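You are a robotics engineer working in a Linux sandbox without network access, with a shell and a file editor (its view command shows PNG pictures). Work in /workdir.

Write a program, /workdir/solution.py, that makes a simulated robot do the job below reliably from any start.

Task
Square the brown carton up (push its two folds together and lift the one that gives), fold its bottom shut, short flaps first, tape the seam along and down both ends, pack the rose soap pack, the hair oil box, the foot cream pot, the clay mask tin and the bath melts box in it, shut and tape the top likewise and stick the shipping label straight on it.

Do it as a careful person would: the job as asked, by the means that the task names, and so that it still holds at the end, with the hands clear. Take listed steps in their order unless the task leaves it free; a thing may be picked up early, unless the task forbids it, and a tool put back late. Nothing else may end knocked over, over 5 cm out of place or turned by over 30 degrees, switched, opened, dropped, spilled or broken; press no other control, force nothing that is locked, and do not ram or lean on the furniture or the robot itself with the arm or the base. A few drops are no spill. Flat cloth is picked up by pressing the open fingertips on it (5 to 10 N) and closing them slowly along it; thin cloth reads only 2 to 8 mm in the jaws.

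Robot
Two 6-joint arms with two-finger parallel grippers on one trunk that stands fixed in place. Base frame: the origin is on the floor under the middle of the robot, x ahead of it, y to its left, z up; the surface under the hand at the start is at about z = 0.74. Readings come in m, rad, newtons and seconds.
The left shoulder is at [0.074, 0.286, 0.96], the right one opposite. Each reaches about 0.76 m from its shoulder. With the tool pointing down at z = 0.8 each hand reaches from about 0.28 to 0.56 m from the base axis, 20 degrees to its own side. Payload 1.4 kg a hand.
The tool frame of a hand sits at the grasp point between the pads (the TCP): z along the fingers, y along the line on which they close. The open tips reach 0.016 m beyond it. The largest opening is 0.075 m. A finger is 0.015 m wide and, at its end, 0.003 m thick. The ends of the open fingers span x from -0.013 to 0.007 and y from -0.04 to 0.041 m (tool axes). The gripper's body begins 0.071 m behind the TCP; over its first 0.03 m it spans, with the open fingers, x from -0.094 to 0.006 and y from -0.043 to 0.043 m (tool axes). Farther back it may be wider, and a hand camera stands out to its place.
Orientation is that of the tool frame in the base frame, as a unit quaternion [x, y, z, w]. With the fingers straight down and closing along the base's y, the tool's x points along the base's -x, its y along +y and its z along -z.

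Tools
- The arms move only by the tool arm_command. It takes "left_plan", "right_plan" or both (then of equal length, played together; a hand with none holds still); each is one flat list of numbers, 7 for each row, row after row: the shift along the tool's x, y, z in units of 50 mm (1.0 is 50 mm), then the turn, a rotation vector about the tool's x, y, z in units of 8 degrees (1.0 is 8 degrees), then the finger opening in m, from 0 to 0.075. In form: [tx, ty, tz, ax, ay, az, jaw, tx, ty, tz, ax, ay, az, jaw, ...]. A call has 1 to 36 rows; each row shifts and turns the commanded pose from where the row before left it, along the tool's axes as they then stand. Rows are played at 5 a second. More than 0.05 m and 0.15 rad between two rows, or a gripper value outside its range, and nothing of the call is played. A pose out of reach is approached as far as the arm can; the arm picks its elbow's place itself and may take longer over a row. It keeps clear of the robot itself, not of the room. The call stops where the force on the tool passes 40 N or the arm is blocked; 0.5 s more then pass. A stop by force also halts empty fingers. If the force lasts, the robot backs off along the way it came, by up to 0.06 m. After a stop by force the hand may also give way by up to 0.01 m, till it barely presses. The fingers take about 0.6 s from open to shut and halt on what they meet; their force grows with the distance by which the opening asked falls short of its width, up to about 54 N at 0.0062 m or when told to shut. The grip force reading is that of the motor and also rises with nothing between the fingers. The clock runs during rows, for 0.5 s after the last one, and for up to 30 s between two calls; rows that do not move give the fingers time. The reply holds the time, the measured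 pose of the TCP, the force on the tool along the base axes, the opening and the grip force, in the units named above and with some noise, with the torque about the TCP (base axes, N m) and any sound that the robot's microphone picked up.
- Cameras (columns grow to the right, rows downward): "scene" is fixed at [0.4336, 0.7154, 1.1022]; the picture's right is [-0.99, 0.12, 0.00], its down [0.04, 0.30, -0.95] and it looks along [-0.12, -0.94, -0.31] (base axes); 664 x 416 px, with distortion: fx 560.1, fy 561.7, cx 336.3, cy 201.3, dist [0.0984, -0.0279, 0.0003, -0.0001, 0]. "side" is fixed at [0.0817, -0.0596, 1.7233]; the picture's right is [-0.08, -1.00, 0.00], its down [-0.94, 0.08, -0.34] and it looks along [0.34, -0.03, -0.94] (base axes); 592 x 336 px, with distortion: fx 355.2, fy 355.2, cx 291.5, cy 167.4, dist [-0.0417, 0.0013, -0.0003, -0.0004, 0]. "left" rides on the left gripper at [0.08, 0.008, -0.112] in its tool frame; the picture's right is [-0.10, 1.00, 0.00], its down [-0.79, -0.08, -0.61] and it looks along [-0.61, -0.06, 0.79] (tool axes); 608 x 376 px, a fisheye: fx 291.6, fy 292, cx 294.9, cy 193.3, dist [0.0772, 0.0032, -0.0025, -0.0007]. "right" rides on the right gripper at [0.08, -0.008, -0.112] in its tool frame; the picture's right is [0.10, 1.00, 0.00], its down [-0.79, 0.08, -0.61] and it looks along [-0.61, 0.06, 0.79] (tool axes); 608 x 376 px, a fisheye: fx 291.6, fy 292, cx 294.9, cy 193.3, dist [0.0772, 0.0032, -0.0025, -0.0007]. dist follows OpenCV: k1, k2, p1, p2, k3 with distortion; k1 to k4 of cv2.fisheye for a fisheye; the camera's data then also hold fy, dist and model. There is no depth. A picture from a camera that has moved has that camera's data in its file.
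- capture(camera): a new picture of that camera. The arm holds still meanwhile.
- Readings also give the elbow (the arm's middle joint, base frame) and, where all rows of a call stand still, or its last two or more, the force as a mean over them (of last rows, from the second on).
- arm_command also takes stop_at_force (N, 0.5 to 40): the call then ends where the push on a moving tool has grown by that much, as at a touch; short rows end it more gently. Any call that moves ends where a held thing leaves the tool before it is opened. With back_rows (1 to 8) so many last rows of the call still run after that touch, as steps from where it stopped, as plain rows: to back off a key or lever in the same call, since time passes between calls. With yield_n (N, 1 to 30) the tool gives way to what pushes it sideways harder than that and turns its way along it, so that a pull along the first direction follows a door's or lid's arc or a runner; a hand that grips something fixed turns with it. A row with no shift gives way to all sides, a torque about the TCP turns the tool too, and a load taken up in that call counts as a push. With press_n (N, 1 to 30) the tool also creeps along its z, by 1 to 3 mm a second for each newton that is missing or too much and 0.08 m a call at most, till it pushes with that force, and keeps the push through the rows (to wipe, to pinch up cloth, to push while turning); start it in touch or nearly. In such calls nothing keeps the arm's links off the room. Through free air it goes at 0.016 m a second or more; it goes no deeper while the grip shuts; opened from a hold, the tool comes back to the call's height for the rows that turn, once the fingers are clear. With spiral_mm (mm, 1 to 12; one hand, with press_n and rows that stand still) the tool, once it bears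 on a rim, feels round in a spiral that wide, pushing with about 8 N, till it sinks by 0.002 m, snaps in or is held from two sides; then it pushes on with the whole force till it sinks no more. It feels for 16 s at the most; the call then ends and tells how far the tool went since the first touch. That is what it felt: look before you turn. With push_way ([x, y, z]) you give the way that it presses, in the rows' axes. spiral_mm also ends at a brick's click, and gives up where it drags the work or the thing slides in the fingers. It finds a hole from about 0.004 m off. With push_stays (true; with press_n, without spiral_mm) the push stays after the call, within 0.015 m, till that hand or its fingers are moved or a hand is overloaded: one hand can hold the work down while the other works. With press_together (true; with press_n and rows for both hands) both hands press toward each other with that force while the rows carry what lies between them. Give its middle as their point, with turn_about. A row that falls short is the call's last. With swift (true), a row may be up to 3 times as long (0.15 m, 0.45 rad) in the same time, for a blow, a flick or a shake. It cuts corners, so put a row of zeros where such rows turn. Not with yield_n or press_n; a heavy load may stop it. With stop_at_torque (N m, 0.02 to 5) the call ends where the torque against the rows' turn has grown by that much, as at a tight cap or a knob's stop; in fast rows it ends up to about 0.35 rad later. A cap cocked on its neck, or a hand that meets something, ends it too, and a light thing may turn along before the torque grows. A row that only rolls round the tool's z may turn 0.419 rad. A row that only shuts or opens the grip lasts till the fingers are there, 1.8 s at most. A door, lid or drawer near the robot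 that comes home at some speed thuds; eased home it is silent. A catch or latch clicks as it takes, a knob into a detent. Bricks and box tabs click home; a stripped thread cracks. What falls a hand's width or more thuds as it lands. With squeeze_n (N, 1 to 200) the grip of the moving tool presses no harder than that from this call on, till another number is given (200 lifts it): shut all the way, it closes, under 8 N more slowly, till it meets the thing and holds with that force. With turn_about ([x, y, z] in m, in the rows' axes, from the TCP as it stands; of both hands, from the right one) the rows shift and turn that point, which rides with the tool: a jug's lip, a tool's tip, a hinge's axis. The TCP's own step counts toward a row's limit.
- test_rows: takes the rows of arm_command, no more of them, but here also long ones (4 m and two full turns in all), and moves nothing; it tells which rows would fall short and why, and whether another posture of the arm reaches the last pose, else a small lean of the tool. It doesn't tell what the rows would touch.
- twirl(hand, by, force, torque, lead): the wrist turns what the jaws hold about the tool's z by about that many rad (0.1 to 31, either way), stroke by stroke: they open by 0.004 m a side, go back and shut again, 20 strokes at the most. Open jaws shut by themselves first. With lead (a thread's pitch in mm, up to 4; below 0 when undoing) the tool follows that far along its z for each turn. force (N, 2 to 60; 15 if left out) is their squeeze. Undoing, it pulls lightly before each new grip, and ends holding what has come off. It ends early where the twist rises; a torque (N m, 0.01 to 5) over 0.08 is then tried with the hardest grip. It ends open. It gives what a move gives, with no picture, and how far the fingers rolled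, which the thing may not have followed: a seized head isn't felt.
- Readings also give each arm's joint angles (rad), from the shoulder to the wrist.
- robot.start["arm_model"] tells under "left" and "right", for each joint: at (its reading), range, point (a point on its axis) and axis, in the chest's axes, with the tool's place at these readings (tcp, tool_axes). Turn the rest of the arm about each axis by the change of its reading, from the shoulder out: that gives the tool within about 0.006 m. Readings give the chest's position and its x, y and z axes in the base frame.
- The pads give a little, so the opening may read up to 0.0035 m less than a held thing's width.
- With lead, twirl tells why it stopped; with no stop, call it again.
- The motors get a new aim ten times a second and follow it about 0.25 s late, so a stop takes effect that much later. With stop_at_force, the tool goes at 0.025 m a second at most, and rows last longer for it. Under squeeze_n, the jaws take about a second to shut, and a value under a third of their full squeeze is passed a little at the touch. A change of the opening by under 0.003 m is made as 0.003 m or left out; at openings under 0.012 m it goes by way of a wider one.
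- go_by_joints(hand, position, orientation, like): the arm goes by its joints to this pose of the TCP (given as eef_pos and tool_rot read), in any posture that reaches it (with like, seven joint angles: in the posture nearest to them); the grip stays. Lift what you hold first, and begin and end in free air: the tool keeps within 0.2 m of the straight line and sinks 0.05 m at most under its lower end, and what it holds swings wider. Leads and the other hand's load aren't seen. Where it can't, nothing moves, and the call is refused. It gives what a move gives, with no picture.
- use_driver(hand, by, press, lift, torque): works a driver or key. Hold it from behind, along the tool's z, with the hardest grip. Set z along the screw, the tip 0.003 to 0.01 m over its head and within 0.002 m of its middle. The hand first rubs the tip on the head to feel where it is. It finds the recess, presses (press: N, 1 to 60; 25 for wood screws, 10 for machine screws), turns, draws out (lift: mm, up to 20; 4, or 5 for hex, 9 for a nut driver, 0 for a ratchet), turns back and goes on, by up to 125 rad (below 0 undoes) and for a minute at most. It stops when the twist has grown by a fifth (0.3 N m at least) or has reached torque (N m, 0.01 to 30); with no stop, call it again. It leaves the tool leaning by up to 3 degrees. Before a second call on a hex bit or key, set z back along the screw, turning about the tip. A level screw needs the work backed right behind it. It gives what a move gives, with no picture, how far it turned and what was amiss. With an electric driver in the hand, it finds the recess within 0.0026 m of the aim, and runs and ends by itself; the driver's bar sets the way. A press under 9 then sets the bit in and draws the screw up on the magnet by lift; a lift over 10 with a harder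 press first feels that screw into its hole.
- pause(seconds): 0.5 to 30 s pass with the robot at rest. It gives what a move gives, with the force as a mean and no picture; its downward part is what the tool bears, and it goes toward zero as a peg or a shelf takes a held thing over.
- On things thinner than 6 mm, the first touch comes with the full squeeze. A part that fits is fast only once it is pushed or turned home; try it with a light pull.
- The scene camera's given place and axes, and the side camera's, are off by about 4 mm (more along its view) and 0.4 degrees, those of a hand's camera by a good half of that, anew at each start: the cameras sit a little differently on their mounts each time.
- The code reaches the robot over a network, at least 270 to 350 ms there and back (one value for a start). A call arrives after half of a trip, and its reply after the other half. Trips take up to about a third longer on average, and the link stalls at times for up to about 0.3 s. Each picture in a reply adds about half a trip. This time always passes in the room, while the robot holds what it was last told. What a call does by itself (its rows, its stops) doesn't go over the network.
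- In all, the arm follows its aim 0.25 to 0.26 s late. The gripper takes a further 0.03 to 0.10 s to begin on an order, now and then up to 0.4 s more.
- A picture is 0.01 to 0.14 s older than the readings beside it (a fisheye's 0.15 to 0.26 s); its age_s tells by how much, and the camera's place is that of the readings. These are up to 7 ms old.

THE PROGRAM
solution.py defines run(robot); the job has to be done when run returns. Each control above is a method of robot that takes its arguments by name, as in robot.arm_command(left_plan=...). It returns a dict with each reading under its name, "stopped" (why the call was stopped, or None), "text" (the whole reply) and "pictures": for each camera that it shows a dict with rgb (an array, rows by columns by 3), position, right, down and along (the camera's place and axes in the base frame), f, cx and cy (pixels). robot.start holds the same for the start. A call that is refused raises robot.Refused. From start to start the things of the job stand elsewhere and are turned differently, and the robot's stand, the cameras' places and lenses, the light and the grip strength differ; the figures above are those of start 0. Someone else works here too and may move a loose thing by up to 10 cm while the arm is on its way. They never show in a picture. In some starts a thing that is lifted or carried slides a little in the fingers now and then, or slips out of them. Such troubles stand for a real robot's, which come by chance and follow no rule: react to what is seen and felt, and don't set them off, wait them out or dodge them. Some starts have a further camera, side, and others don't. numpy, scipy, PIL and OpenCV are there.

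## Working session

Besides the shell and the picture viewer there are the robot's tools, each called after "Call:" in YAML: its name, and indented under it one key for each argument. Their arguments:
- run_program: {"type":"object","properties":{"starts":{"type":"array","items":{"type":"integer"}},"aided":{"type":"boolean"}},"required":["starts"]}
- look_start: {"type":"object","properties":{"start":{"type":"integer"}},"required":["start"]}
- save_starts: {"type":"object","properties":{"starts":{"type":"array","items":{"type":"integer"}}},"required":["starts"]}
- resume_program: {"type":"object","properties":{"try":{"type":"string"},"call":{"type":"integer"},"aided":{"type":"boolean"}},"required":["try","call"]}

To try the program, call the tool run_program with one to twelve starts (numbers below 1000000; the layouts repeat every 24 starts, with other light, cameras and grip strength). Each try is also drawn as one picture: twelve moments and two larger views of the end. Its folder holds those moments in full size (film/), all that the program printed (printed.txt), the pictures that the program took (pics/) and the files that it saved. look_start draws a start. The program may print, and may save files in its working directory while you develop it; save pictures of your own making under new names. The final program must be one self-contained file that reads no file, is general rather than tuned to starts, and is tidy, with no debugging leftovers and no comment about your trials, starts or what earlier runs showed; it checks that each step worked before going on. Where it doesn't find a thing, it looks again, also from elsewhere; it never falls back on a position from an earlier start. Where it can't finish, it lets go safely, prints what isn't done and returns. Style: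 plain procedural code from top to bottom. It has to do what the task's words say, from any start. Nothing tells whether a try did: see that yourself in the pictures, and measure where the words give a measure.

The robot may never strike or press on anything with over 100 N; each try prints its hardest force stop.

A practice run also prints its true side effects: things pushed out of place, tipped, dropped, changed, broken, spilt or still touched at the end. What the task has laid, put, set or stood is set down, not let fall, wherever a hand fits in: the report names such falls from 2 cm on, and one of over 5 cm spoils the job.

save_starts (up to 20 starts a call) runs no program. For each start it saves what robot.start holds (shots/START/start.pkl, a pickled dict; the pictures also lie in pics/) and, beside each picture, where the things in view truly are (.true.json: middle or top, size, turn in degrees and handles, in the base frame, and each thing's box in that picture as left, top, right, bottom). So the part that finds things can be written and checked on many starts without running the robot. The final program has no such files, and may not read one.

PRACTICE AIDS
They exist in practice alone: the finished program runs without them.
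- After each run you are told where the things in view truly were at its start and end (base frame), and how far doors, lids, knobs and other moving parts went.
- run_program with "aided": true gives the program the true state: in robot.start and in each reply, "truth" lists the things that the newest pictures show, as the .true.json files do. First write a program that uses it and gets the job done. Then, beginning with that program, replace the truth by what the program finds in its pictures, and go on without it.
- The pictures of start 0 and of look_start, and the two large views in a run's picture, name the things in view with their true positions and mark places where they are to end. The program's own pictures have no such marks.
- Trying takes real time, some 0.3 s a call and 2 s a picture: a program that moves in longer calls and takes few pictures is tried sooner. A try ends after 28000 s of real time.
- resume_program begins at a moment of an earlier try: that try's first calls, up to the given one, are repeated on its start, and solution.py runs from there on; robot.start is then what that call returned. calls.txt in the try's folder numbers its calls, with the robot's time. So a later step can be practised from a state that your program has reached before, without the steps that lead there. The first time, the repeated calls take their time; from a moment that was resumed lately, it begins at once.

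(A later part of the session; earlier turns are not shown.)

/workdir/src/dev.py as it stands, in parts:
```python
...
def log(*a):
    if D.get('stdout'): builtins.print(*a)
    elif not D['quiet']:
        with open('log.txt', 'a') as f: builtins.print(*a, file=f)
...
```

Call:
run_program:
  starts: [0,3,4,6,13,17,20,21,22,23]
  aided: true

```text
start 0: the program ran to its end; ended at 7 s after 1 calls; force stops 0; side effects: none; picture: runs/084_start0/film.png
truly, at the start (base frame, m): brown carton middle [0.355, -0.184, 0.742], turned -65.0 degrees; rose soap pack middle [0.277, 0.166, 0.754], turned -105.0 degrees; brown carton inside top [0.316, -0.201, 0.818], turned -65.0 degrees; hair oil box middle [0.352, 0.128, 0.757], turned -99.0 degrees; foot cream pot middle [0.267, -0.01, 0.759], turned 115.0 degrees; clay mask tin middle [0.46, -0.009, 0.754], turned 36.0 degrees; bath melts box middle [0.569, -0.179, 0.758], turned -163.0 degrees; shipping label middle [0.459, 0.178, 0.815], turned -87.0 degrees; brown carton left wall middle [0.342, -0.156, 0.748], turned to 2.0 degrees (shut 90.0, open 0.0); brown carton left bottom flap middle [0.267, -0.191, 0.748], turned to 0.0 degrees (shut 90.0, open 0.0); brown carton front bottom flap middle [0.276, -0.22, 0.742], turned to 0.0 degrees (shut 90.0, open 0.0); brown carton left top flap middle [0.417, -0.122, 0.748], turned to 0.0 degrees (shut 90.0, open 0.0); brown carton back wall middle [0.418, -0.32, 0.751], turned to 178.0 degrees (shut 90.0, open 0.0); brown carton front top flap middle [0.433, -0.147, 0.742], turned to 0.0 degrees (shut 90.0, open 0.0); brown carton back bottom flap middle [0.339, -0.356, 0.751], turned to 0.0 degrees (shut 90.0, open 0.0); brown carton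 back top flap middle [0.496, -0.283, 0.751], turned to 0.0 degrees (shut 90.0, open 0.0)
truly, at the end (base frame, m): brown carton middle [0.355, -0.184, 0.742], turned -65.0 degrees; rose soap pack middle [0.277, 0.166, 0.754], turned -105.0 degrees; brown carton inside top [0.316, -0.201, 0.818], turned -65.0 degrees; hair oil box middle [0.352, 0.128, 0.757], turned -99.0 degrees; foot cream pot middle [0.267, -0.01, 0.759], turned 115.0 degrees; clay mask tin middle [0.46, -0.009, 0.754], turned 36.0 degrees; bath melts box middle [0.569, -0.179, 0.758], turned -163.0 degrees; shipping label middle [0.459, 0.178, 0.815], turned -87.0 degrees; brown carton left wall middle [0.342, -0.156, 0.748], turned to 2.0 degrees (shut 90.0, open 0.0); brown carton left bottom flap middle [0.267, -0.191, 0.748], turned to 0.0 degrees (shut 90.0, open 0.0); brown carton front bottom flap middle [0.276, -0.22, 0.742], turned to 0.0 degrees (shut 90.0, open 0.0); brown carton left top flap middle [0.417, -0.122, 0.748], turned to 0.0 degrees (shut 90.0, open 0.0); brown carton back wall middle [0.418, -0.32, 0.751], turned to 178.0 degrees (shut 90.0, open 0.0); brown carton front top flap middle [0.433, -0.147, 0.742], turned to 0.0 degrees (shut 90.0, open 0.0); brown carton back bottom flap middle [0.339, -0.356, 0.751], turned to 0.0 degrees (shut 90.0, open 0.0); brown carton back top flap middle [0.496, -0.283, 0.751], turned to 0.0 degrees (shut 90.0, open 0.0)
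truly, parts that move: brown carton left wall turns from 90 (shut) to 0 (open) degrees: 2 at the start, 2 to 2 on the way, 2 at the end; brown carton left bottom flap turns from 90 (shut) to 0 (open) degrees: 0 at the start, 0 to 0 on the way, 0 at the end; brown carton front bottom flap turns from 90 (shut) to 0 (open) degrees: 0 at the start, 0 to 0 on the way, 0 at the end; brown carton left top flap turns from 90 (shut) to 0 (open) degrees: 0 at the start, 0 to 0 on the way, 0 at the end; brown carton back wall turns from 90 (shut) to 0 (open) degrees: 178 at the start, 178 to 178 on the way, 178 at the end; brown carton front top flap turns from 90 (shut) to 0 (open) degrees: 0 at the start, 0 to 0 on the way, 0 at the end; brown carton back bottom flap turns from 90 (shut) to 0 (open) degrees: 0 at the start, 0 to 0 on the way, 0 at the end; brown carton back top flap turns from 90 (shut) to 0 (open) degrees: 0 at the start, 0 to 0 on the way, 0 at the end
Trouble: no free way for the left arm.
Not done: find the things, bring the goods within reach, square the carton up, fold the short bottom flaps, fold the long bottom flaps, tape the bottom, turn the carton over, open its top, pack the rose soap pack, pack the hair oil box, pack the foot cream pot, pack the clay mask tin, pack the bath melts box, fold the short top flaps, fold the long top flaps, tape the top, stick the label on, put the tape gun back, draw the hands back.

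start 3: the program ran to its end; ended at 7 s after 1 calls; force stops 0; side effects: none; picture: runs/084_start3/film.png
truly, at the start (base frame, m): brown carton middle [0.375, -0.105, 0.742], turned -90.0 degrees; rose soap pack middle [0.257, 0.204, 0.754], turned 66.0 degrees; brown carton inside top [0.333, -0.105, 0.818], turned -90.0 degrees; hair oil box middle [0.394, 0.24, 0.757], turned -119.0 degrees; foot cream pot middle [0.347, 0.14, 0.759], turned 87.0 degrees; clay mask tin middle [0.451, 0.057, 0.754], turned 37.0 degrees; bath melts box middle [0.544, 0.042, 0.758], turned -46.0 degrees; shipping label middle [0.522, 0.182, 0.815], turned -78.0 degrees; purple face cloth middle [0.302, 0.435, 0.768], its own corners [[0.325, 0.547, 0.743], [0.36, 0.43, 0.745], [0.268, 0.32, 0.743], [0.366, 0.452, 0.786]], 21% lying open; brown carton left bottom flap middle [0.293, -0.075, 0.748], turned to 0.0 degrees (shut 90.0, open 0.0); brown carton front bottom flap middle [0.289, -0.105, 0.742], turned to 0.0 degrees (shut 90.0, open 0.0); brown carton left wall middle [0.375, -0.075, 0.748], turned to 2.0 degrees (shut 90.0, open 0.0); brown carton back bottom flap middle [0.289, -0.255, 0.751], turned to 0.0 degrees (shut 90.0, open 0.0); brown carton left top flap middle [0.457, -0.075, 0.748], turned to 0.0 degrees (shut 90.0, open 0.0); brown carton back wall middle [0.375, -0.255, 0.751], turned to 178.0 degrees (shut 90.0, open 0.0); brown carton front top flap middle [0.461, -0.105, 0.742], turned to 0.0 degrees (shut 90.0, open 0.0)
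truly, at the end (base frame, m): brown carton middle [0.375, -0.105, 0.742], turned -90.0 degrees; rose soap pack middle [0.257, 0.204, 0.754], turned 66.0 degrees; brown carton inside top [0.333, -0.105, 0.818], turned -90.0 degrees; hair oil box middle [0.394, 0.24, 0.757], turned -119.0 degrees; foot cream pot middle [0.347, 0.14, 0.759], turned 87.0 degrees; clay mask tin middle [0.451, 0.057, 0.754], turned 37.0 degrees; bath melts box middle [0.544, 0.042, 0.758], turned -46.0 degrees; shipping label middle [0.522, 0.182, 0.815], turned -78.0 degrees; purple face cloth middle [0.302, 0.435, 0.768], its own corners [[0.325, 0.547, 0.743], [0.36, 0.43, 0.745], [0.268, 0.32, 0.743], [0.366, 0.452, 0.786]], 21% lying open; brown carton left bottom flap middle [0.293, -0.075, 0.748], turned to 0.0 degrees (shut 90.0, open 0.0); brown carton front bottom flap middle [0.289, -0.105, 0.742], turned to 0.0 degrees (shut 90.0, open 0.0); brown carton left wall middle [0.375, -0.075, 0.748], turned to 2.0 degrees (shut 90.0, open 0.0); brown carton back bottom flap middle [0.289, -0.255, 0.751], turned to 0.0 degrees (shut 90.0, open 0.0); brown carton left top flap middle [0.457, -0.075, 0.748], turned to 0.0 degrees (shut 90.0, open 0.0); brown carton back wall middle [0.375, -0.255, 0.751], turned to 178.0 degrees (shut 90.0, open 0.0); brown carton front top flap middle [0.461, -0.105, 0.742], turned to 0.0 degrees (shut 90.0, open 0.0)
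truly, parts that move: brown carton left bottom flap turns from 90 (shut) to 0 (open) degrees: 0 at the start, 0 to 0 on the way, 0 at the end; brown carton front bottom flap turns from 90 (shut) to 0 (open) degrees: 0 at the start, 0 to 0 on the way, 0 at the end; brown carton left wall turns from 90 (shut) to 0 (open) degrees: 2 at the start, 2 to 2 on the way, 2 at the end; brown carton back bottom flap turns from 90 (shut) to 0 (open) degrees: 0 at the start, 0 to 0 on the way, 0 at the end; brown carton left top flap turns from 90 (shut) to 0 (open) degrees: 0 at the start, 0 to 0 on the way, 0 at the end; brown carton back wall turns from 90 (shut) to 0 (open) degrees: 178 at the start, 178 to 178 on the way, 178 at the end; brown carton front top flap turns from 90 (shut) to 0 (open) degrees: 0 at the start, 0 to 0 on the way, 0 at the end
Trouble: no free way for the left arm.
Not done: find the things, bring the goods within reach, square the carton up, fold the short bottom flaps, fold the long bottom flaps, tape the bottom, turn the carton over, open its top, pack the rose soap pack, pack the hair oil box, pack the foot cream pot, pack the clay mask tin, pack the bath melts box, fold the short top flaps, fold the long top flaps, tape the top, stick the label on, put the tape gun back, draw the hands back.

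start 4: the program ran to its end; ended at 8 s after 1 calls; force stops 0; side effects: none; picture: runs/084_start4/film.png
truly, at the start (base frame, m): brown carton middle [0.425, -0.255, 0.742], turned -90.0 degrees; rose soap pack middle [0.322, 0.071, 0.754], turned 162.0 degrees; brown carton inside top [0.383, -0.255, 0.818], turned -90.0 degrees; hair oil box middle [0.45, 0.06, 0.757], turned 96.0 degrees; foot cream pot middle [0.307, -0.035, 0.759], turned 71.0 degrees; clay mask tin middle [0.439, -0.099, 0.754], turned 64.0 degrees; bath melts box middle [0.675, -0.049, 0.758], turned -158.0 degrees; shipping label middle [0.54, 0.015, 0.815], turned -90.0 degrees; brown carton left bottom flap middle [0.343, -0.225, 0.748], turned to 0.0 degrees (shut 90.0, open 0.0); brown carton front bottom flap middle [0.339, -0.255, 0.742], turned to 0.0 degrees (shut 90.0, open 0.0); purple face cloth middle [0.352, 0.284, 0.768], its own corners [[0.375, 0.397, 0.743], [0.411, 0.28, 0.745], [0.318, 0.17, 0.743], [0.416, 0.302, 0.786]], 21% lying open; brown carton left wall middle [0.425, -0.225, 0.748], turned to 2.0 degrees (shut 90.0, open 0.0); brown carton back bottom flap middle [0.339, -0.405, 0.751], turned to 0.0 degrees (shut 90.0, open 0.0); brown carton right bottom flap middle [0.343, -0.435, 0.744], turned to -0.0 degrees (shut 90.0, open 0.0); brown carton back wall middle [0.425, -0.405, 0.751], turned to 178.0 degrees (shut 90.0, open 0.0); brown carton left top flap middle [0.507, -0.225, 0.748], turned to 0.0 degrees (shut 90.0, open 0.0)
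truly, at the end (base frame, m): brown carton middle [0.425, -0.255, 0.742], turned -90.0 degrees; rose soap pack middle [0.322, 0.071, 0.754], turned 162.0 degrees; brown carton inside top [0.383, -0.255, 0.818], turned -90.0 degrees; hair oil box middle [0.45, 0.06, 0.757], turned 96.0 degrees; foot cream pot middle [0.307, -0.035, 0.759], turned 71.0 degrees; clay mask tin middle [0.439, -0.099, 0.754], turned 64.0 degrees; bath melts box middle [0.675, -0.049, 0.758], turned -158.0 degrees; shipping label middle [0.54, 0.015, 0.815], turned -90.0 degrees; brown carton left bottom flap middle [0.343, -0.225, 0.748], turned to 0.0 degrees (shut 90.0, open 0.0); brown carton front bottom flap middle [0.339, -0.255, 0.742], turned to 0.0 degrees (shut 90.0, open 0.0); purple face cloth middle [0.352, 0.284, 0.768], its own corners [[0.375, 0.397, 0.743], [0.411, 0.28, 0.745], [0.318, 0.17, 0.743], [0.416, 0.302, 0.786]], 21% lying open; brown carton left wall middle [0.425, -0.225, 0.748], turned to 2.0 degrees (shut 90.0, open 0.0); brown carton back bottom flap middle [0.339, -0.405, 0.751], turned to 0.0 degrees (shut 90.0, open 0.0); brown carton right bottom flap middle [0.343, -0.435, 0.744], turned to -0.0 degrees (shut 90.0, open 0.0); brown carton back wall middle [0.425, -0.405, 0.751], turned to 178.0 degrees (shut 90.0, open 0.0); brown carton left top flap middle [0.507, -0.225, 0.748], turned to 0.0 degrees (shut 90.0, open 0.0)
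truly, parts that move: brown carton left bottom flap turns from 90 (shut) to 0 (open) degrees: 0 at the start, 0 to 0 on the way, 0 at the end; brown carton front bottom flap turns from 90 (shut) to 0 (open) degrees: 0 at the start, 0 to 0 on the way, 0 at the end; brown carton left wall turns from 90 (shut) to 0 (open) degrees: 2 at the start, 2 to 2 on the way, 2 at the end; brown carton back bottom flap turns from 90 (shut) to 0 (open) degrees: 0 at the start, 0 to 0 on the way, 0 at the end; brown carton right bottom flap turns from 90 (shut) to 0 (open) degrees: -0 at the start, -0 to -0 on the way, -0 at the end; brown carton back wall turns from 90 (shut) to 0 (open) degrees: 178 at the start, 178 to 178 on the way, 178 at the end; brown carton left top flap turns from 90 (shut) to 0 (open) degrees: 0 at the start, 0 to 0 on the way, 0 at the end
Trouble: no free way for the left arm.
Not done: find the things, bring the goods within reach, square the carton up, fold the short bottom flaps, fold the long bottom flaps, tape the bottom, turn the carton over, open its top, pack the rose soap pack, pack the hair oil box, pack the foot cream pot, pack the clay mask tin, pack the bath melts box, fold the short top flaps, fold the long top flaps, tape the top, stick the label on, put the tape gun back, draw the hands back.

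start 6: the program ran to its end; ended at 7 s after 1 calls; force stops 0; side effects: none; picture: runs/084_start6/film.png
truly, at the start (base frame, m): brown carton middle [0.525, -0.155, 0.742], turned -90.0 degrees; rose soap pack middle [0.443, 0.167, 0.754], turned 77.0 degrees; brown carton inside top [0.483, -0.155, 0.818], turned -90.0 degrees; hair oil box middle [0.535, 0.183, 0.757], turned 78.0 degrees; foot cream pot middle [0.4, -0.02, 0.759], turned -7.0 degrees; clay mask tin middle [0.543, 0.063, 0.754], turned 20.0 degrees; bath melts box middle [0.421, 0.079, 0.758], turned 4.0 degrees; shipping label middle [0.64, 0.115, 0.815], turned -90.0 degrees; purple face cloth middle [0.452, 0.385, 0.768], its own corners [[0.475, 0.497, 0.743], [0.511, 0.38, 0.745], [0.418, 0.271, 0.743], [0.516, 0.402, 0.786]], 21% lying open; brown carton left bottom flap middle [0.443, -0.125, 0.748], turned to 0.0 degrees (shut 90.0, open 0.0); brown carton front bottom flap middle [0.439, -0.155, 0.742], turned to 0.0 degrees (shut 90.0, open 0.0); brown carton back bottom flap middle [0.439, -0.305, 0.751], turned to 0.0 degrees (shut 90.0, open 0.0); brown carton left wall middle [0.525, -0.125, 0.748], turned to 2.0 degrees (shut 90.0, open 0.0); brown carton right bottom flap middle [0.443, -0.335, 0.744], turned to -0.0 degrees (shut 90.0, open 0.0); brown carton back wall middle [0.525, -0.305, 0.751], turned to 178.0 degrees (shut 90.0, open 0.0); brown carton left top flap middle [0.607, -0.125, 0.748], turned to 0.0 degrees (shut 90.0, open 0.0)
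truly, at the end (base frame, m): brown carton middle [0.525, -0.155, 0.742], turned -90.0 degrees; rose soap pack middle [0.443, 0.167, 0.754], turned 77.0 degrees; brown carton inside top [0.483, -0.155, 0.818], turned -90.0 degrees; hair oil box middle [0.535, 0.183, 0.757], turned 78.0 degrees; foot cream pot middle [0.4, -0.02, 0.759], turned -7.0 degrees; clay mask tin middle [0.543, 0.063, 0.754], turned 20.0 degrees; bath melts box middle [0.421, 0.079, 0.758], turned 4.0 degrees; shipping label middle [0.64, 0.115, 0.815], turned -90.0 degrees; purple face cloth middle [0.452, 0.385, 0.768], its own corners [[0.475, 0.497, 0.743], [0.511, 0.38, 0.745], [0.418, 0.271, 0.743], [0.516, 0.402, 0.786]], 21% lying open; brown carton left bottom flap middle [0.443, -0.125, 0.748], turned to 0.0 degrees (shut 90.0, open 0.0); brown carton front bottom flap middle [0.439, -0.155, 0.742], turned to 0.0 degrees (shut 90.0, open 0.0); brown carton back bottom flap middle [0.439, -0.305, 0.751], turned to 0.0 degrees (shut 90.0, open 0.0); brown carton left wall middle [0.525, -0.125, 0.748], turned to 2.0 degrees (shut 90.0, open 0.0); brown carton right bottom flap middle [0.443, -0.335, 0.744], turned to -0.0 degrees (shut 90.0, open 0.0); brown carton back wall middle [0.525, -0.305, 0.751], turned to 178.0 degrees (shut 90.0, open 0.0); brown carton left top flap middle [0.607, -0.125, 0.748], turned to 0.0 degrees (shut 90.0, open 0.0)
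truly, parts that move: brown carton left bottom flap turns from 90 (shut) to 0 (open) degrees: 0 at the start, 0 to 0 on the way, 0 at the end; brown carton front bottom flap turns from 90 (shut) to 0 (open) degrees: 0 at the start, 0 to 0 on the way, 0 at the end; brown carton back bottom flap turns from 90 (shut) to 0 (open) degrees: 0 at the start, 0 to 0 on the way, 0 at the end; brown carton left wall turns from 90 (shut) to 0 (open) degrees: 2 at the start, 2 to 2 on the way, 2 at the end; brown carton right bottom flap turns from 90 (shut) to 0 (open) degrees: -0 at the start, -0 to -0 on the way, -0 at the end; brown carton back wall turns from 90 (shut) to 0 (open) degrees: 178 at the start, 178 to 178 on the way, 178 at the end; brown carton left top flap turns from 90 (shut) to 0 (open) degrees: 0 at the start, 0 to 0 on the way, 0 at the end
Trouble: no free way for the left arm.
Not done: find the things, bring the goods within reach, square the carton up, fold the short bottom flaps, fold the long bottom flaps, tape the bottom, turn the carton over, open its top, pack the rose soap pack, pack the hair oil box, pack the foot cream pot, pack the clay mask tin, pack the bath melts box, fold the short top flaps, fold the long top flaps, tape the top, stick the label on, put the tape gun back, draw the hands back.

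start 13: the program ran to its end; ended at 8 s after 1 calls; force stops 0; side effects: none; picture: runs/084_start13/film.png
truly, at the start (base frame, m): brown carton middle [0.325, -0.255, 0.742], turned -90.0 degrees; rose soap pack middle [0.238, 0.093, 0.754], turned -129.0 degrees; brown carton inside top [0.283, -0.255, 0.818], turned -90.0 degrees; hair oil box middle [0.363, 0.101, 0.757], turned -93.0 degrees; foot cream pot middle [0.404, -0.108, 0.759], turned 154.0 degrees; clay mask tin middle [0.241, -0.004, 0.754], turned 39.0 degrees; bath melts box middle [0.582, -0.062, 0.758], turned -176.0 degrees; shipping label middle [0.44, 0.015, 0.815], turned -90.0 degrees; brown carton left wall middle [0.325, -0.225, 0.748], turned to 2.0 degrees (shut 90.0, open 0.0); purple face cloth middle [0.252, 0.284, 0.768], its own corners [[0.275, 0.397, 0.743], [0.311, 0.28, 0.745], [0.218, 0.17, 0.743], [0.316, 0.302, 0.786]], 21% lying open; brown carton left bottom flap middle [0.243, -0.225, 0.748], turned to 0.0 degrees (shut 90.0, open 0.0); brown carton front bottom flap middle [0.239, -0.255, 0.742], turned to 0.0 degrees (shut 90.0, open 0.0); brown carton left top flap middle [0.407, -0.225, 0.748], turned to 0.0 degrees (shut 90.0, open 0.0); brown carton front top flap middle [0.411, -0.255, 0.742], turned to 0.0 degrees (shut 90.0, open 0.0); brown carton back wall middle [0.325, -0.405, 0.751], turned to 178.0 degrees (shut 90.0, open 0.0); brown carton back bottom flap middle [0.239, -0.405, 0.751], turned to 0.0 degrees (shut 90.0, open 0.0)
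truly, at the end (base frame, m): brown carton middle [0.325, -0.255, 0.742], turned -90.0 degrees; rose soap pack middle [0.238, 0.093, 0.754], turned -129.0 degrees; brown carton inside top [0.283, -0.255, 0.818], turned -90.0 degrees; hair oil box middle [0.363, 0.101, 0.757], turned -93.0 degrees; foot cream pot middle [0.404, -0.108, 0.759], turned 154.0 degrees; clay mask tin middle [0.241, -0.004, 0.754], turned 39.0 degrees; bath melts box middle [0.582, -0.062, 0.758], turned -176.0 degrees; shipping label middle [0.44, 0.015, 0.815], turned -90.0 degrees; brown carton left wall middle [0.325, -0.225, 0.748], turned to 2.0 degrees (shut 90.0, open 0.0); purple face cloth middle [0.252, 0.284, 0.768], its own corners [[0.275, 0.397, 0.743], [0.311, 0.28, 0.745], [0.218, 0.17, 0.743], [0.316, 0.302, 0.786]], 21% lying open; brown carton left bottom flap middle [0.243, -0.225, 0.748], turned to 0.0 degrees (shut 90.0, open 0.0); brown carton front bottom flap middle [0.239, -0.255, 0.742], turned to 0.0 degrees (shut 90.0, open 0.0); brown carton left top flap middle [0.407, -0.225, 0.748], turned to 0.0 degrees (shut 90.0, open 0.0); brown carton front top flap middle [0.411, -0.255, 0.742], turned to 0.0 degrees (shut 90.0, open 0.0); brown carton back wall middle [0.325, -0.405, 0.751], turned to 178.0 degrees (shut 90.0, open 0.0); brown carton back bottom flap middle [0.239, -0.405, 0.751], turned to 0.0 degrees (shut 90.0, open 0.0)
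truly, parts that move: brown carton left wall turns from 90 (shut) to 0 (open) degrees: 2 at the start, 2 to 2 on the way, 2 at the end; brown carton left bottom flap turns from 90 (shut) to 0 (open) degrees: 0 at the start, 0 to 0 on the way, 0 at the end; brown carton front bottom flap turns from 90 (shut) to 0 (open) degrees: 0 at the start, 0 to 0 on the way, 0 at the end; brown carton left top flap turns from 90 (shut) to 0 (open) degrees: 0 at the start, 0 to 0 on the way, 0 at the end; brown carton front top flap turns from 90 (shut) to 0 (open) degrees: 0 at the start, 0 to 0 on the way, 0 at the end; brown carton back wall turns from 90 (shut) to 0 (open) degrees: 178 at the start, 178 to 178 on the way, 178 at the end; brown carton back bottom flap turns from 90 (shut) to 0 (open) degrees: 0 at the start, 0 to 0 on the way, 0 at the end
Trouble: no free way for the left arm.
Not done: find the things, bring the goods within reach, square the carton up, fold the short bottom flaps, fold the long bottom flaps, tape the bottom, turn the carton over, open its top, pack the rose soap pack, pack the hair oil box, pack the foot cream pot, pack the clay mask tin, pack the bath melts box, fold the short top flaps, fold the long top flaps, tape the top, stick the label on, put the tape gun back, draw the hands back.

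start 17: the program ran to its end; ended at 8 s after 1 calls; force stops 0; side effects: none; picture: runs/084_start17/film.png
truly, at the start (base frame, m): brown carton middle [0.311, -0.263, 0.742], turned -98.0 degrees; rose soap pack middle [0.304, -0.029, 0.754], turned -73.0 degrees; brown carton inside top [0.27, -0.257, 0.818], turned -98.0 degrees; hair oil box middle [0.368, 0.089, 0.757], turned -26.0 degrees; foot cream pot middle [0.221, 0.026, 0.759], turned 176.0 degrees; clay mask tin middle [0.366, -0.117, 0.754], turned -179.0 degrees; bath melts box middle [0.497, -0.186, 0.758], turned -1.0 degrees; shipping label middle [0.459, -0.049, 0.815], turned -106.0 degrees; brown carton left wall middle [0.316, -0.234, 0.748], turned to 2.0 degrees (shut 90.0, open 0.0); brown carton back wall middle [0.289, -0.412, 0.751], turned to 178.0 degrees (shut 90.0, open 0.0); brown carton front top flap middle [0.397, -0.276, 0.742], turned to 0.0 degrees (shut 90.0, open 0.0); brown carton left top flap middle [0.397, -0.246, 0.748], turned to 0.0 degrees (shut 90.0, open 0.0); brown carton back top flap middle [0.375, -0.424, 0.751], turned to 0.0 degrees (shut 90.0, open 0.0); brown carton front bottom flap middle [0.226, -0.251, 0.742], turned to 0.0 degrees (shut 90.0, open 0.0); brown carton left bottom flap middle [0.234, -0.222, 0.748], turned to 0.0 degrees (shut 90.0, open 0.0); brown carton back bottom flap middle [0.204, -0.399, 0.751], turned to 0.0 degrees (shut 90.0, open 0.0)
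truly, at the end (base frame, m): brown carton middle [0.311, -0.263, 0.742], turned -98.0 degrees; rose soap pack middle [0.304, -0.029, 0.754], turned -73.0 degrees; brown carton inside top [0.27, -0.257, 0.818], turned -98.0 degrees; hair oil box middle [0.368, 0.089, 0.757], turned -26.0 degrees; foot cream pot middle [0.221, 0.026, 0.759], turned 176.0 degrees; clay mask tin middle [0.366, -0.117, 0.754], turned -179.0 degrees; bath melts box middle [0.497, -0.186, 0.758], turned -1.0 degrees; shipping label middle [0.459, -0.049, 0.815], turned -106.0 degrees; brown carton left wall middle [0.316, -0.234, 0.748], turned to 2.0 degrees (shut 90.0, open 0.0); brown carton back wall middle [0.289, -0.412, 0.751], turned to 178.0 degrees (shut 90.0, open 0.0); brown carton front top flap middle [0.397, -0.276, 0.742], turned to 0.0 degrees (shut 90.0, open 0.0); brown carton left top flap middle [0.397, -0.246, 0.748], turned to 0.0 degrees (shut 90.0, open 0.0); brown carton back top flap middle [0.375, -0.424, 0.751], turned to 0.0 degrees (shut 90.0, open 0.0); brown carton front bottom flap middle [0.226, -0.251, 0.742], turned to 0.0 degrees (shut 90.0, open 0.0); brown carton left bottom flap middle [0.234, -0.222, 0.748], turned to 0.0 degrees (shut 90.0, open 0.0); brown carton back bottom flap middle [0.204, -0.399, 0.751], turned to 0.0 degrees (shut 90.0, open 0.0)
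truly, parts that move: brown carton left wall turns from 90 (shut) to 0 (open) degrees: 2 at the start, 2 to 2 on the way, 2 at the end; brown carton back wall turns from 90 (shut) to 0 (open) degrees: 178 at the start, 178 to 178 on the way, 178 at the end; brown carton front top flap turns from 90 (shut) to 0 (open) degrees: 0 at the start, 0 to 0 on the way, 0 at the end; brown carton left top flap turns from 90 (shut) to 0 (open) degrees: 0 at the start, 0 to 0 on the way, 0 at the end; brown carton back top flap turns from 90 (shut) to 0 (open) degrees: 0 at the start, 0 to 0 on the way, 0 at the end; brown carton front bottom flap turns from 90 (shut) to 0 (open) degrees: 0 at the start, 0 to 0 on the way, 0 at the end; brown carton left bottom flap turns from 90 (shut) to 0 (open) degrees: 0 at the start, 0 to 0 on the way, 0 at the end; brown carton back bottom flap turns from 90 (shut) to 0 (open) degrees: 0 at the start, 0 to 0 on the way, 0 at the end
Trouble: no free way for the left arm.
Not done: find the things, bring the goods within reach, square the carton up, fold the short bottom flaps, fold the long bottom flaps, tape the bottom, turn the carton over, open its top, pack the rose soap pack, pack the hair oil box, pack the foot cream pot, pack the clay mask tin, pack the bath melts box, fold the short top flaps, fold the long top flaps, tape the top, stick the label on, put the tape gun back, draw the hands back.

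start 20: the program ran to its end; ended at 8 s after 1 calls; force stops 0; side effects: none; picture: runs/084_start20/film.png
truly, at the start (base frame, m): brown carton middle [0.464, -0.145, 0.742], turned -70.0 degrees; rose soap pack middle [0.452, 0.07, 0.754], turned -65.0 degrees; brown carton inside top [0.424, -0.159, 0.818], turned -70.0 degrees; hair oil box middle [0.439, 0.172, 0.757], turned 12.0 degrees; foot cream pot middle [0.335, 0.149, 0.759], turned -119.0 degrees; clay mask tin middle [0.413, 0.253, 0.754], turned -99.0 degrees; bath melts box middle [0.601, 0.05, 0.758], turned 72.0 degrees; shipping label middle [0.571, 0.207, 0.815], turned -88.0 degrees; brown carton left bottom flap middle [0.376, -0.145, 0.748], turned to 0.0 degrees (shut 90.0, open 0.0); brown carton front bottom flap middle [0.383, -0.174, 0.742], turned to 0.0 degrees (shut 90.0, open 0.0); brown carton left wall middle [0.454, -0.116, 0.748], turned to 2.0 degrees (shut 90.0, open 0.0); label feeder middle [0.597, 0.208, 0.777], turned -88.0 degrees; purple face cloth middle [0.402, 0.435, 0.768], its own corners [[0.425, 0.547, 0.743], [0.46, 0.43, 0.745], [0.368, 0.321, 0.743], [0.466, 0.452, 0.786]], 21% lying open; brown carton back bottom flap middle [0.434, -0.315, 0.751], turned to 0.0 degrees (shut 90.0, open 0.0); brown carton left top flap middle [0.531, -0.088, 0.748], turned to 0.0 degrees (shut 90.0, open 0.0); brown carton front top flap middle [0.545, -0.115, 0.742], turned to 0.0 degrees (shut 90.0, open 0.0)
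truly, at the end (base frame, m): brown carton middle [0.464, -0.145, 0.742], turned -70.0 degrees; rose soap pack middle [0.452, 0.07, 0.754], turned -65.0 degrees; brown carton inside top [0.424, -0.159, 0.818], turned -70.0 degrees; hair oil box middle [0.439, 0.172, 0.757], turned 12.0 degrees; foot cream pot middle [0.335, 0.149, 0.759], turned -119.0 degrees; clay mask tin middle [0.413, 0.253, 0.754], turned -99.0 degrees; bath melts box middle [0.601, 0.05, 0.758], turned 72.0 degrees; shipping label middle [0.571, 0.207, 0.815], turned -88.0 degrees; brown carton left bottom flap middle [0.376, -0.145, 0.748], turned to 0.0 degrees (shut 90.0, open 0.0); brown carton front bottom flap middle [0.383, -0.174, 0.742], turned to 0.0 degrees (shut 90.0, open 0.0); brown carton left wall middle [0.454, -0.116, 0.748], turned to 2.0 degrees (shut 90.0, open 0.0); label feeder middle [0.597, 0.208, 0.777], turned -88.0 degrees; purple face cloth middle [0.402, 0.435, 0.768], its own corners [[0.425, 0.547, 0.743], [0.46, 0.43, 0.745], [0.368, 0.321, 0.743], [0.466, 0.452, 0.786]], 21% lying open; brown carton back bottom flap middle [0.434, -0.315, 0.751], turned to 0.0 degrees (shut 90.0, open 0.0); brown carton left top flap middle [0.531, -0.088, 0.748], turned to 0.0 degrees (shut 90.0, open 0.0); brown carton front top flap middle [0.545, -0.115, 0.742], turned to 0.0 degrees (shut 90.0, open 0.0)
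truly, parts that move: brown carton left bottom flap turns from 90 (shut) to 0 (open) degrees: 0 at the start, 0 to 0 on the way, 0 at the end; brown carton front bottom flap turns from 90 (shut) to 0 (open) degrees: 0 at the start, 0 to 0 on the way, 0 at the end; brown carton left wall turns from 90 (shut) to 0 (open) degrees: 2 at the start, 2 to 2 on the way, 2 at the end; brown carton back bottom flap turns from 90 (shut) to 0 (open) degrees: 0 at the start, 0 to 0 on the way, 0 at the end; brown carton left top flap turns from 90 (shut) to 0 (open) degrees: 0 at the start, 0 to 0 on the way, 0 at the end; brown carton front top flap turns from 90 (shut) to 0 (open) degrees: 0 at the start, 0 to 0 on the way, 0 at the end
Trouble: no free way for the left arm.
Not done: find the things, bring the goods within reach, square the carton up, fold the short bottom flaps, fold the long bottom flaps, tape the bottom, turn the carton over, open its top, pack the rose soap pack, pack the hair oil box, pack the foot cream pot, pack the clay mask tin, pack the bath melts box, fold the short top flaps, fold the long top flaps, tape the top, stick the label on, put the tape gun back, draw the hands back.

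start 21: the program ran to its end; ended at 8 s after 1 calls; force stops 0; side effects: none; picture: runs/084_start21/film.png
truly, at the start (base frame, m): brown carton middle [0.425, -0.055, 0.742], turned -90.0 degrees; rose soap pack middle [0.282, 0.244, 0.754], turned -91.0 degrees; brown carton inside top [0.383, -0.055, 0.818], turned -90.0 degrees; hair oil box middle [0.371, 0.323, 0.757], turned -178.0 degrees; foot cream pot middle [0.379, 0.224, 0.759], turned 116.0 degrees; clay mask tin middle [0.375, 0.123, 0.754], turned 92.0 degrees; bath melts box middle [0.611, 0.04, 0.758], turned -162.0 degrees; shipping label middle [0.54, 0.215, 0.815], turned -90.0 degrees; brown carton left bottom flap middle [0.343, -0.025, 0.748], turned to 0.0 degrees (shut 90.0, open 0.0); brown carton front bottom flap middle [0.339, -0.055, 0.742], turned to 0.0 degrees (shut 90.0, open 0.0); purple face cloth middle [0.352, 0.485, 0.768], its own corners [[0.375, 0.597, 0.743], [0.41, 0.48, 0.745], [0.318, 0.37, 0.743], [0.416, 0.502, 0.786]], 21% lying open; brown carton back bottom flap middle [0.339, -0.205, 0.751], turned to 0.0 degrees (shut 90.0, open 0.0); brown carton left wall middle [0.425, -0.025, 0.748], turned to 2.0 degrees (shut 90.0, open 0.0); brown carton right bottom flap middle [0.343, -0.235, 0.744], turned to -0.0 degrees (shut 90.0, open 0.0); brown carton back wall middle [0.425, -0.205, 0.751], turned to 178.0 degrees (shut 90.0, open 0.0); brown carton left top flap middle [0.507, -0.025, 0.748], turned to 0.0 degrees (shut 90.0, open 0.0)
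truly, at the end (base frame, m): brown carton middle [0.425, -0.055, 0.742], turned -90.0 degrees; rose soap pack middle [0.282, 0.244, 0.754], turned -91.0 degrees; brown carton inside top [0.383, -0.055, 0.818], turned -90.0 degrees; hair oil box middle [0.371, 0.323, 0.757], turned -178.0 degrees; foot cream pot middle [0.379, 0.224, 0.759], turned 116.0 degrees; clay mask tin middle [0.375, 0.123, 0.754], turned 92.0 degrees; bath melts box middle [0.611, 0.04, 0.758], turned -162.0 degrees; shipping label middle [0.54, 0.215, 0.815], turned -90.0 degrees; brown carton left bottom flap middle [0.343, -0.025, 0.748], turned to 0.0 degrees (shut 90.0, open 0.0); brown carton front bottom flap middle [0.339, -0.055, 0.742], turned to 0.0 degrees (shut 90.0, open 0.0); purple face cloth middle [0.352, 0.485, 0.768], its own corners [[0.375, 0.597, 0.743], [0.41, 0.48, 0.745], [0.318, 0.37, 0.743], [0.416, 0.502, 0.786]], 21% lying open; brown carton back bottom flap middle [0.339, -0.205, 0.751], turned to 0.0 degrees (shut 90.0, open 0.0); brown carton left wall middle [0.425, -0.025, 0.748], turned to 2.0 degrees (shut 90.0, open 0.0); brown carton right bottom flap middle [0.343, -0.235, 0.744], turned to -0.0 degrees (shut 90.0, open 0.0); brown carton back wall middle [0.425, -0.205, 0.751], turned to 178.0 degrees (shut 90.0, open 0.0); brown carton left top flap middle [0.507, -0.025, 0.748], turned to 0.0 degrees (shut 90.0, open 0.0)
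truly, parts that move: brown carton left bottom flap turns from 90 (shut) to 0 (open) degrees: 0 at the start, 0 to 0 on the way, 0 at the end; brown carton front bottom flap turns from 90 (shut) to 0 (open) degrees: 0 at the start, 0 to 0 on the way, 0 at the end; brown carton back bottom flap turns from 90 (shut) to 0 (open) degrees: 0 at the start, 0 to 0 on the way, 0 at the end; brown carton left wall turns from 90 (shut) to 0 (open) degrees: 2 at the start, 2 to 2 on the way, 2 at the end; brown carton right bottom flap turns from 90 (shut) to 0 (open) degrees: -0 at the start, -0 to -0 on the way, -0 at the end; brown carton back wall turns from 90 (shut) to 0 (open) degrees: 178 at the start, 178 to 178 on the way, 178 at the end; brown carton left top flap turns from 90 (shut) to 0 (open) degrees: 0 at the start, 0 to 0 on the way, 0 at the end
Trouble: no free way for the left arm.
Not done: find the things, bring the goods within reach, square the carton up, fold the short bottom flaps, fold the long bottom flaps, tape the bottom, turn the carton over, open its top, pack the rose soap pack, pack the hair oil box, pack the foot cream pot, pack the clay mask tin, pack the bath melts box, fold the short top flaps, fold the long top flaps, tape the top, stick the label on, put the tape gun back, draw the hands back.

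start 22: the program ran to its end; ended at 8 s after 1 calls; force stops 0; side effects: none; picture: runs/084_start22/film.png
truly, at the start (base frame, m): brown carton middle [0.433, -0.277, 0.742], turned -79.0 degrees; rose soap pack middle [0.391, 0.014, 0.754], turned 91.0 degrees; brown carton inside top [0.392, -0.285, 0.818], turned -79.0 degrees; hair oil box middle [0.48, 0.063, 0.757], turned 90.0 degrees; foot cream pot middle [0.339, -0.07, 0.759], turned -80.0 degrees; clay mask tin middle [0.514, -0.079, 0.754], turned -90.0 degrees; bath melts box middle [0.6, -0.117, 0.758], turned -136.0 degrees; shipping label middle [0.547, 0.026, 0.815], turned -90.0 degrees; brown carton front bottom flap middle [0.349, -0.293, 0.742], turned to 0.0 degrees (shut 90.0, open 0.0); brown carton left bottom flap middle [0.347, -0.262, 0.748], turned to 0.0 degrees (shut 90.0, open 0.0); brown carton back bottom flap middle [0.376, -0.44, 0.751], turned to 0.0 degrees (shut 90.0, open 0.0); purple face cloth middle [0.402, 0.284, 0.768], its own corners [[0.425, 0.397, 0.743], [0.461, 0.28, 0.745], [0.368, 0.17, 0.743], [0.466, 0.302, 0.786]], 21% lying open; brown carton left wall middle [0.428, -0.247, 0.748], turned to 2.0 degrees (shut 90.0, open 0.0); brown carton right bottom flap middle [0.386, -0.469, 0.744], turned to -0.0 degrees (shut 90.0, open 0.0); brown carton back wall middle [0.461, -0.424, 0.751], turned to 178.0 degrees (shut 90.0, open 0.0); brown carton right wall middle [0.467, -0.454, 0.744], turned to 2.0 degrees (shut 90.0, open 0.0)
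truly, at the end (base frame, m): brown carton middle [0.433, -0.277, 0.742], turned -79.0 degrees; rose soap pack middle [0.391, 0.014, 0.754], turned 91.0 degrees; brown carton inside top [0.392, -0.285, 0.818], turned -79.0 degrees; hair oil box middle [0.48, 0.063, 0.757], turned 90.0 degrees; foot cream pot middle [0.339, -0.07, 0.759], turned -80.0 degrees; clay mask tin middle [0.514, -0.079, 0.754], turned -90.0 degrees; bath melts box middle [0.6, -0.117, 0.758], turned -136.0 degrees; shipping label middle [0.547, 0.026, 0.815], turned -90.0 degrees; brown carton front bottom flap middle [0.349, -0.293, 0.742], turned to 0.0 degrees (shut 90.0, open 0.0); brown carton left bottom flap middle [0.347, -0.262, 0.748], turned to 0.0 degrees (shut 90.0, open 0.0); brown carton back bottom flap middle [0.376, -0.44, 0.751], turned to 0.0 degrees (shut 90.0, open 0.0); purple face cloth middle [0.402, 0.284, 0.768], its own corners [[0.425, 0.397, 0.743], [0.461, 0.28, 0.745], [0.368, 0.17, 0.743], [0.466, 0.302, 0.786]], 21% lying open; brown carton left wall middle [0.428, -0.247, 0.748], turned to 2.0 degrees (shut 90.0, open 0.0); brown carton right bottom flap middle [0.386, -0.469, 0.744], turned to -0.0 degrees (shut 90.0, open 0.0); brown carton back wall middle [0.461, -0.424, 0.751], turned to 178.0 degrees (shut 90.0, open 0.0); brown carton right wall middle [0.467, -0.454, 0.744], turned to 2.0 degrees (shut 90.0, open 0.0)
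truly, parts that move: brown carton front bottom flap turns from 90 (shut) to 0 (open) degrees: 0 at the start, 0 to 0 on the way, 0 at the end; brown carton left bottom flap turns from 90 (shut) to 0 (open) degrees: 0 at the start, 0 to 0 on the way, 0 at the end; brown carton back bottom flap turns from 90 (shut) to 0 (open) degrees: 0 at the start, 0 to 0 on the way, 0 at the end; brown carton left wall turns from 90 (shut) to 0 (open) degrees: 2 at the start, 2 to 2 on the way, 2 at the end; brown carton right bottom flap turns from 90 (shut) to 0 (open) degrees: -0 at the start, -0 to -0 on the way, -0 at the end; brown carton back wall turns from 90 (shut) to 0 (open) degrees: 178 at the start, 178 to 178 on the way, 178 at the end; brown carton right wall turns from 90 (shut) to 0 (open) degrees: 2 at the start, 2 to 2 on the way, 2 at the end
Trouble: no free way for the left arm.
Not done: find the things, bring the goods within reach, square the carton up, fold the short bottom flaps, fold the long bottom flaps, tape the bottom, turn the carton over, open its top, pack the rose soap pack, pack the hair oil box, pack the foot cream pot, pack the clay mask tin, pack the bath melts box, fold the short top flaps, fold the long top flaps, tape the top, stick the label on, put the tape gun back, draw the hands back.

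start 23: the program ran to its end; ended at 7 s after 1 calls; force stops 0; side effects: none; picture: runs/084_start23/film.png
truly, at the start (base frame, m): brown carton middle [0.521, -0.244, 0.742], turned -106.0 degrees; rose soap pack middle [0.392, 0.014, 0.754], turned 162.0 degrees; brown carton inside top [0.48, -0.232, 0.818], turned -106.0 degrees; hair oil box middle [0.516, 0.074, 0.757], turned -126.0 degrees; foot cream pot middle [0.369, -0.108, 0.759], turned -56.0 degrees; clay mask tin middle [0.513, -0.049, 0.754], turned 157.0 degrees; bath melts box middle [0.65, -0.112, 0.758], turned -78.0 degrees; shipping label middle [0.621, 0.032, 0.815], turned -81.0 degrees; purple face cloth middle [0.402, 0.284, 0.768], its own corners [[0.425, 0.397, 0.743], [0.461, 0.28, 0.745], [0.368, 0.17, 0.743], [0.466, 0.302, 0.786]], 21% lying open; brown carton back bottom flap middle [0.396, -0.364, 0.751], turned to 0.0 degrees (shut 90.0, open 0.0); brown carton right bottom flap middle [0.391, -0.394, 0.744], turned to -0.0 degrees (shut 90.0, open 0.0); brown carton front bottom flap middle [0.438, -0.22, 0.742], turned to 0.0 degrees (shut 90.0, open 0.0); brown carton left bottom flap middle [0.45, -0.192, 0.748], turned to 0.0 degrees (shut 90.0, open 0.0); brown carton back wall middle [0.479, -0.388, 0.751], turned to 178.0 degrees (shut 90.0, open 0.0); brown carton right wall middle [0.471, -0.417, 0.744], turned to 2.0 degrees (shut 90.0, open 0.0); brown carton left wall middle [0.529, -0.215, 0.748], turned to 2.0 degrees (shut 90.0, open 0.0)
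truly, at the end (base frame, m): brown carton middle [0.521, -0.244, 0.742], turned -106.0 degrees; rose soap pack middle [0.392, 0.014, 0.754], turned 162.0 degrees; brown carton inside top [0.48, -0.232, 0.818], turned -106.0 degrees; hair oil box middle [0.516, 0.074, 0.757], turned -126.0 degrees; foot cream pot middle [0.369, -0.108, 0.759], turned -56.0 degrees; clay mask tin middle [0.513, -0.049, 0.754], turned 157.0 degrees; bath melts box middle [0.65, -0.112, 0.758], turned -78.0 degrees; shipping label middle [0.621, 0.032, 0.815], turned -81.0 degrees; purple face cloth middle [0.402, 0.284, 0.768], its own corners [[0.425, 0.397, 0.743], [0.461, 0.28, 0.745], [0.368, 0.17, 0.743], [0.466, 0.302, 0.786]], 21% lying open; brown carton back bottom flap middle [0.396, -0.364, 0.751], turned to 0.0 degrees (shut 90.0, open 0.0); brown carton right bottom flap middle [0.391, -0.394, 0.744], turned to -0.0 degrees (shut 90.0, open 0.0); brown carton front bottom flap middle [0.438, -0.22, 0.742], turned to 0.0 degrees (shut 90.0, open 0.0); brown carton left bottom flap middle [0.45, -0.192, 0.748], turned to 0.0 degrees (shut 90.0, open 0.0); brown carton back wall middle [0.479, -0.388, 0.751], turned to 178.0 degrees (shut 90.0, open 0.0); brown carton right wall middle [0.471, -0.417, 0.744], turned to 2.0 degrees (shut 90.0, open 0.0); brown carton left wall middle [0.529, -0.215, 0.748], turned to 2.0 degrees (shut 90.0, open 0.0)
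truly, parts that move: brown carton back bottom flap turns from 90 (shut) to 0 (open) degrees: 0 at the start, 0 to 0 on the way, 0 at the end; brown carton right bottom flap turns from 90 (shut) to 0 (open) degrees: -0 at the start, -0 to -0 on the way, -0 at the end; brown carton front bottom flap turns from 90 (shut) to 0 (open) degrees: 0 at the start, 0 to 0 on the way, 0 at the end; brown carton left bottom flap turns from 90 (shut) to 0 (open) degrees: 0 at the start, 0 to 0 on the way, 0 at the end; brown carton back wall turns from 90 (shut) to 0 (open) degrees: 178 at the start, 178 to 178 on the way, 178 at the end; brown carton right wall turns from 90 (shut) to 0 (open) degrees: 2 at the start, 2 to 2 on the way, 2 at the end; brown carton left wall turns from 90 (shut) to 0 (open) degrees: 2 at the start, 2 to 2 on the way, 2 at the end
Trouble: no free way for the left arm.
Not done: find the things, bring the goods within reach, square the carton up, fold the short bottom flaps, fold the long bottom flaps, tape the bottom, turn the carton over, open its top, pack the rose soap pack, pack the hair oil box, pack the foot cream pot, pack the clay mask tin, pack the bath melts box, fold the short top flaps, fold the long top flaps, tape the top, stick the label on, put the tape gun back, draw the hands back.
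```

```bash
cd /workdir; cat > ov.sh <<'E'
#!/bin/bash
# ov.sh NNN: overview of a run
cd /workdir; for d in $(ls -dv runs/$1*); do echo "${d#runs/}: $(grep '^==' $d/log.txt | grep -v ready | awk '{printf "%s@%s ", $2, $5}' | awk '{print $(NF-1), $NF}') stops $(grep -c 'STOPPED stop' $d/log.txt) reach $(grep -c 'out of reach' $d/log.txt)"; grep "TROUBLE\|^==" $d/log.txt | awk '/^==/{k=$2;next}{print "    after " k ": " $0}' | cut -c1-120; grep -A30 Traceback $d/printed.txt | tail -4; done
E
chmod +x ov.sh; ./ov.sh 084
```

```text
084_start0:  stops 0 reach 0
    after : TROUBLE [0] no free way for the left arm
084_start3:  stops 0 reach 0
    after : TROUBLE [0] no free way for the left arm
084_start4:  stops 0 reach 0
    after : TROUBLE [0] no free way for the left arm
084_start6:  stops 0 reach 0
    after : TROUBLE [0] no free way for the left arm
084_start13:  stops 0 reach 0
    after : TROUBLE [0] no free way for the left arm
084_start17:  stops 0 reach 0
    after : TROUBLE [0] no free way for the left arm
084_start20:  stops 0 reach 0
    after : TROUBLE [0] no free way for the left arm
084_start21:  stops 0 reach 0
    after : TROUBLE [0] no free way for the left arm
084_start22:  stops 0 reach 0
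    after : TROUBLE [0] no free way for the left arm
084_start23:  stops 0 reach 0
    after : TROUBLE [0] no free way for the left arm
```

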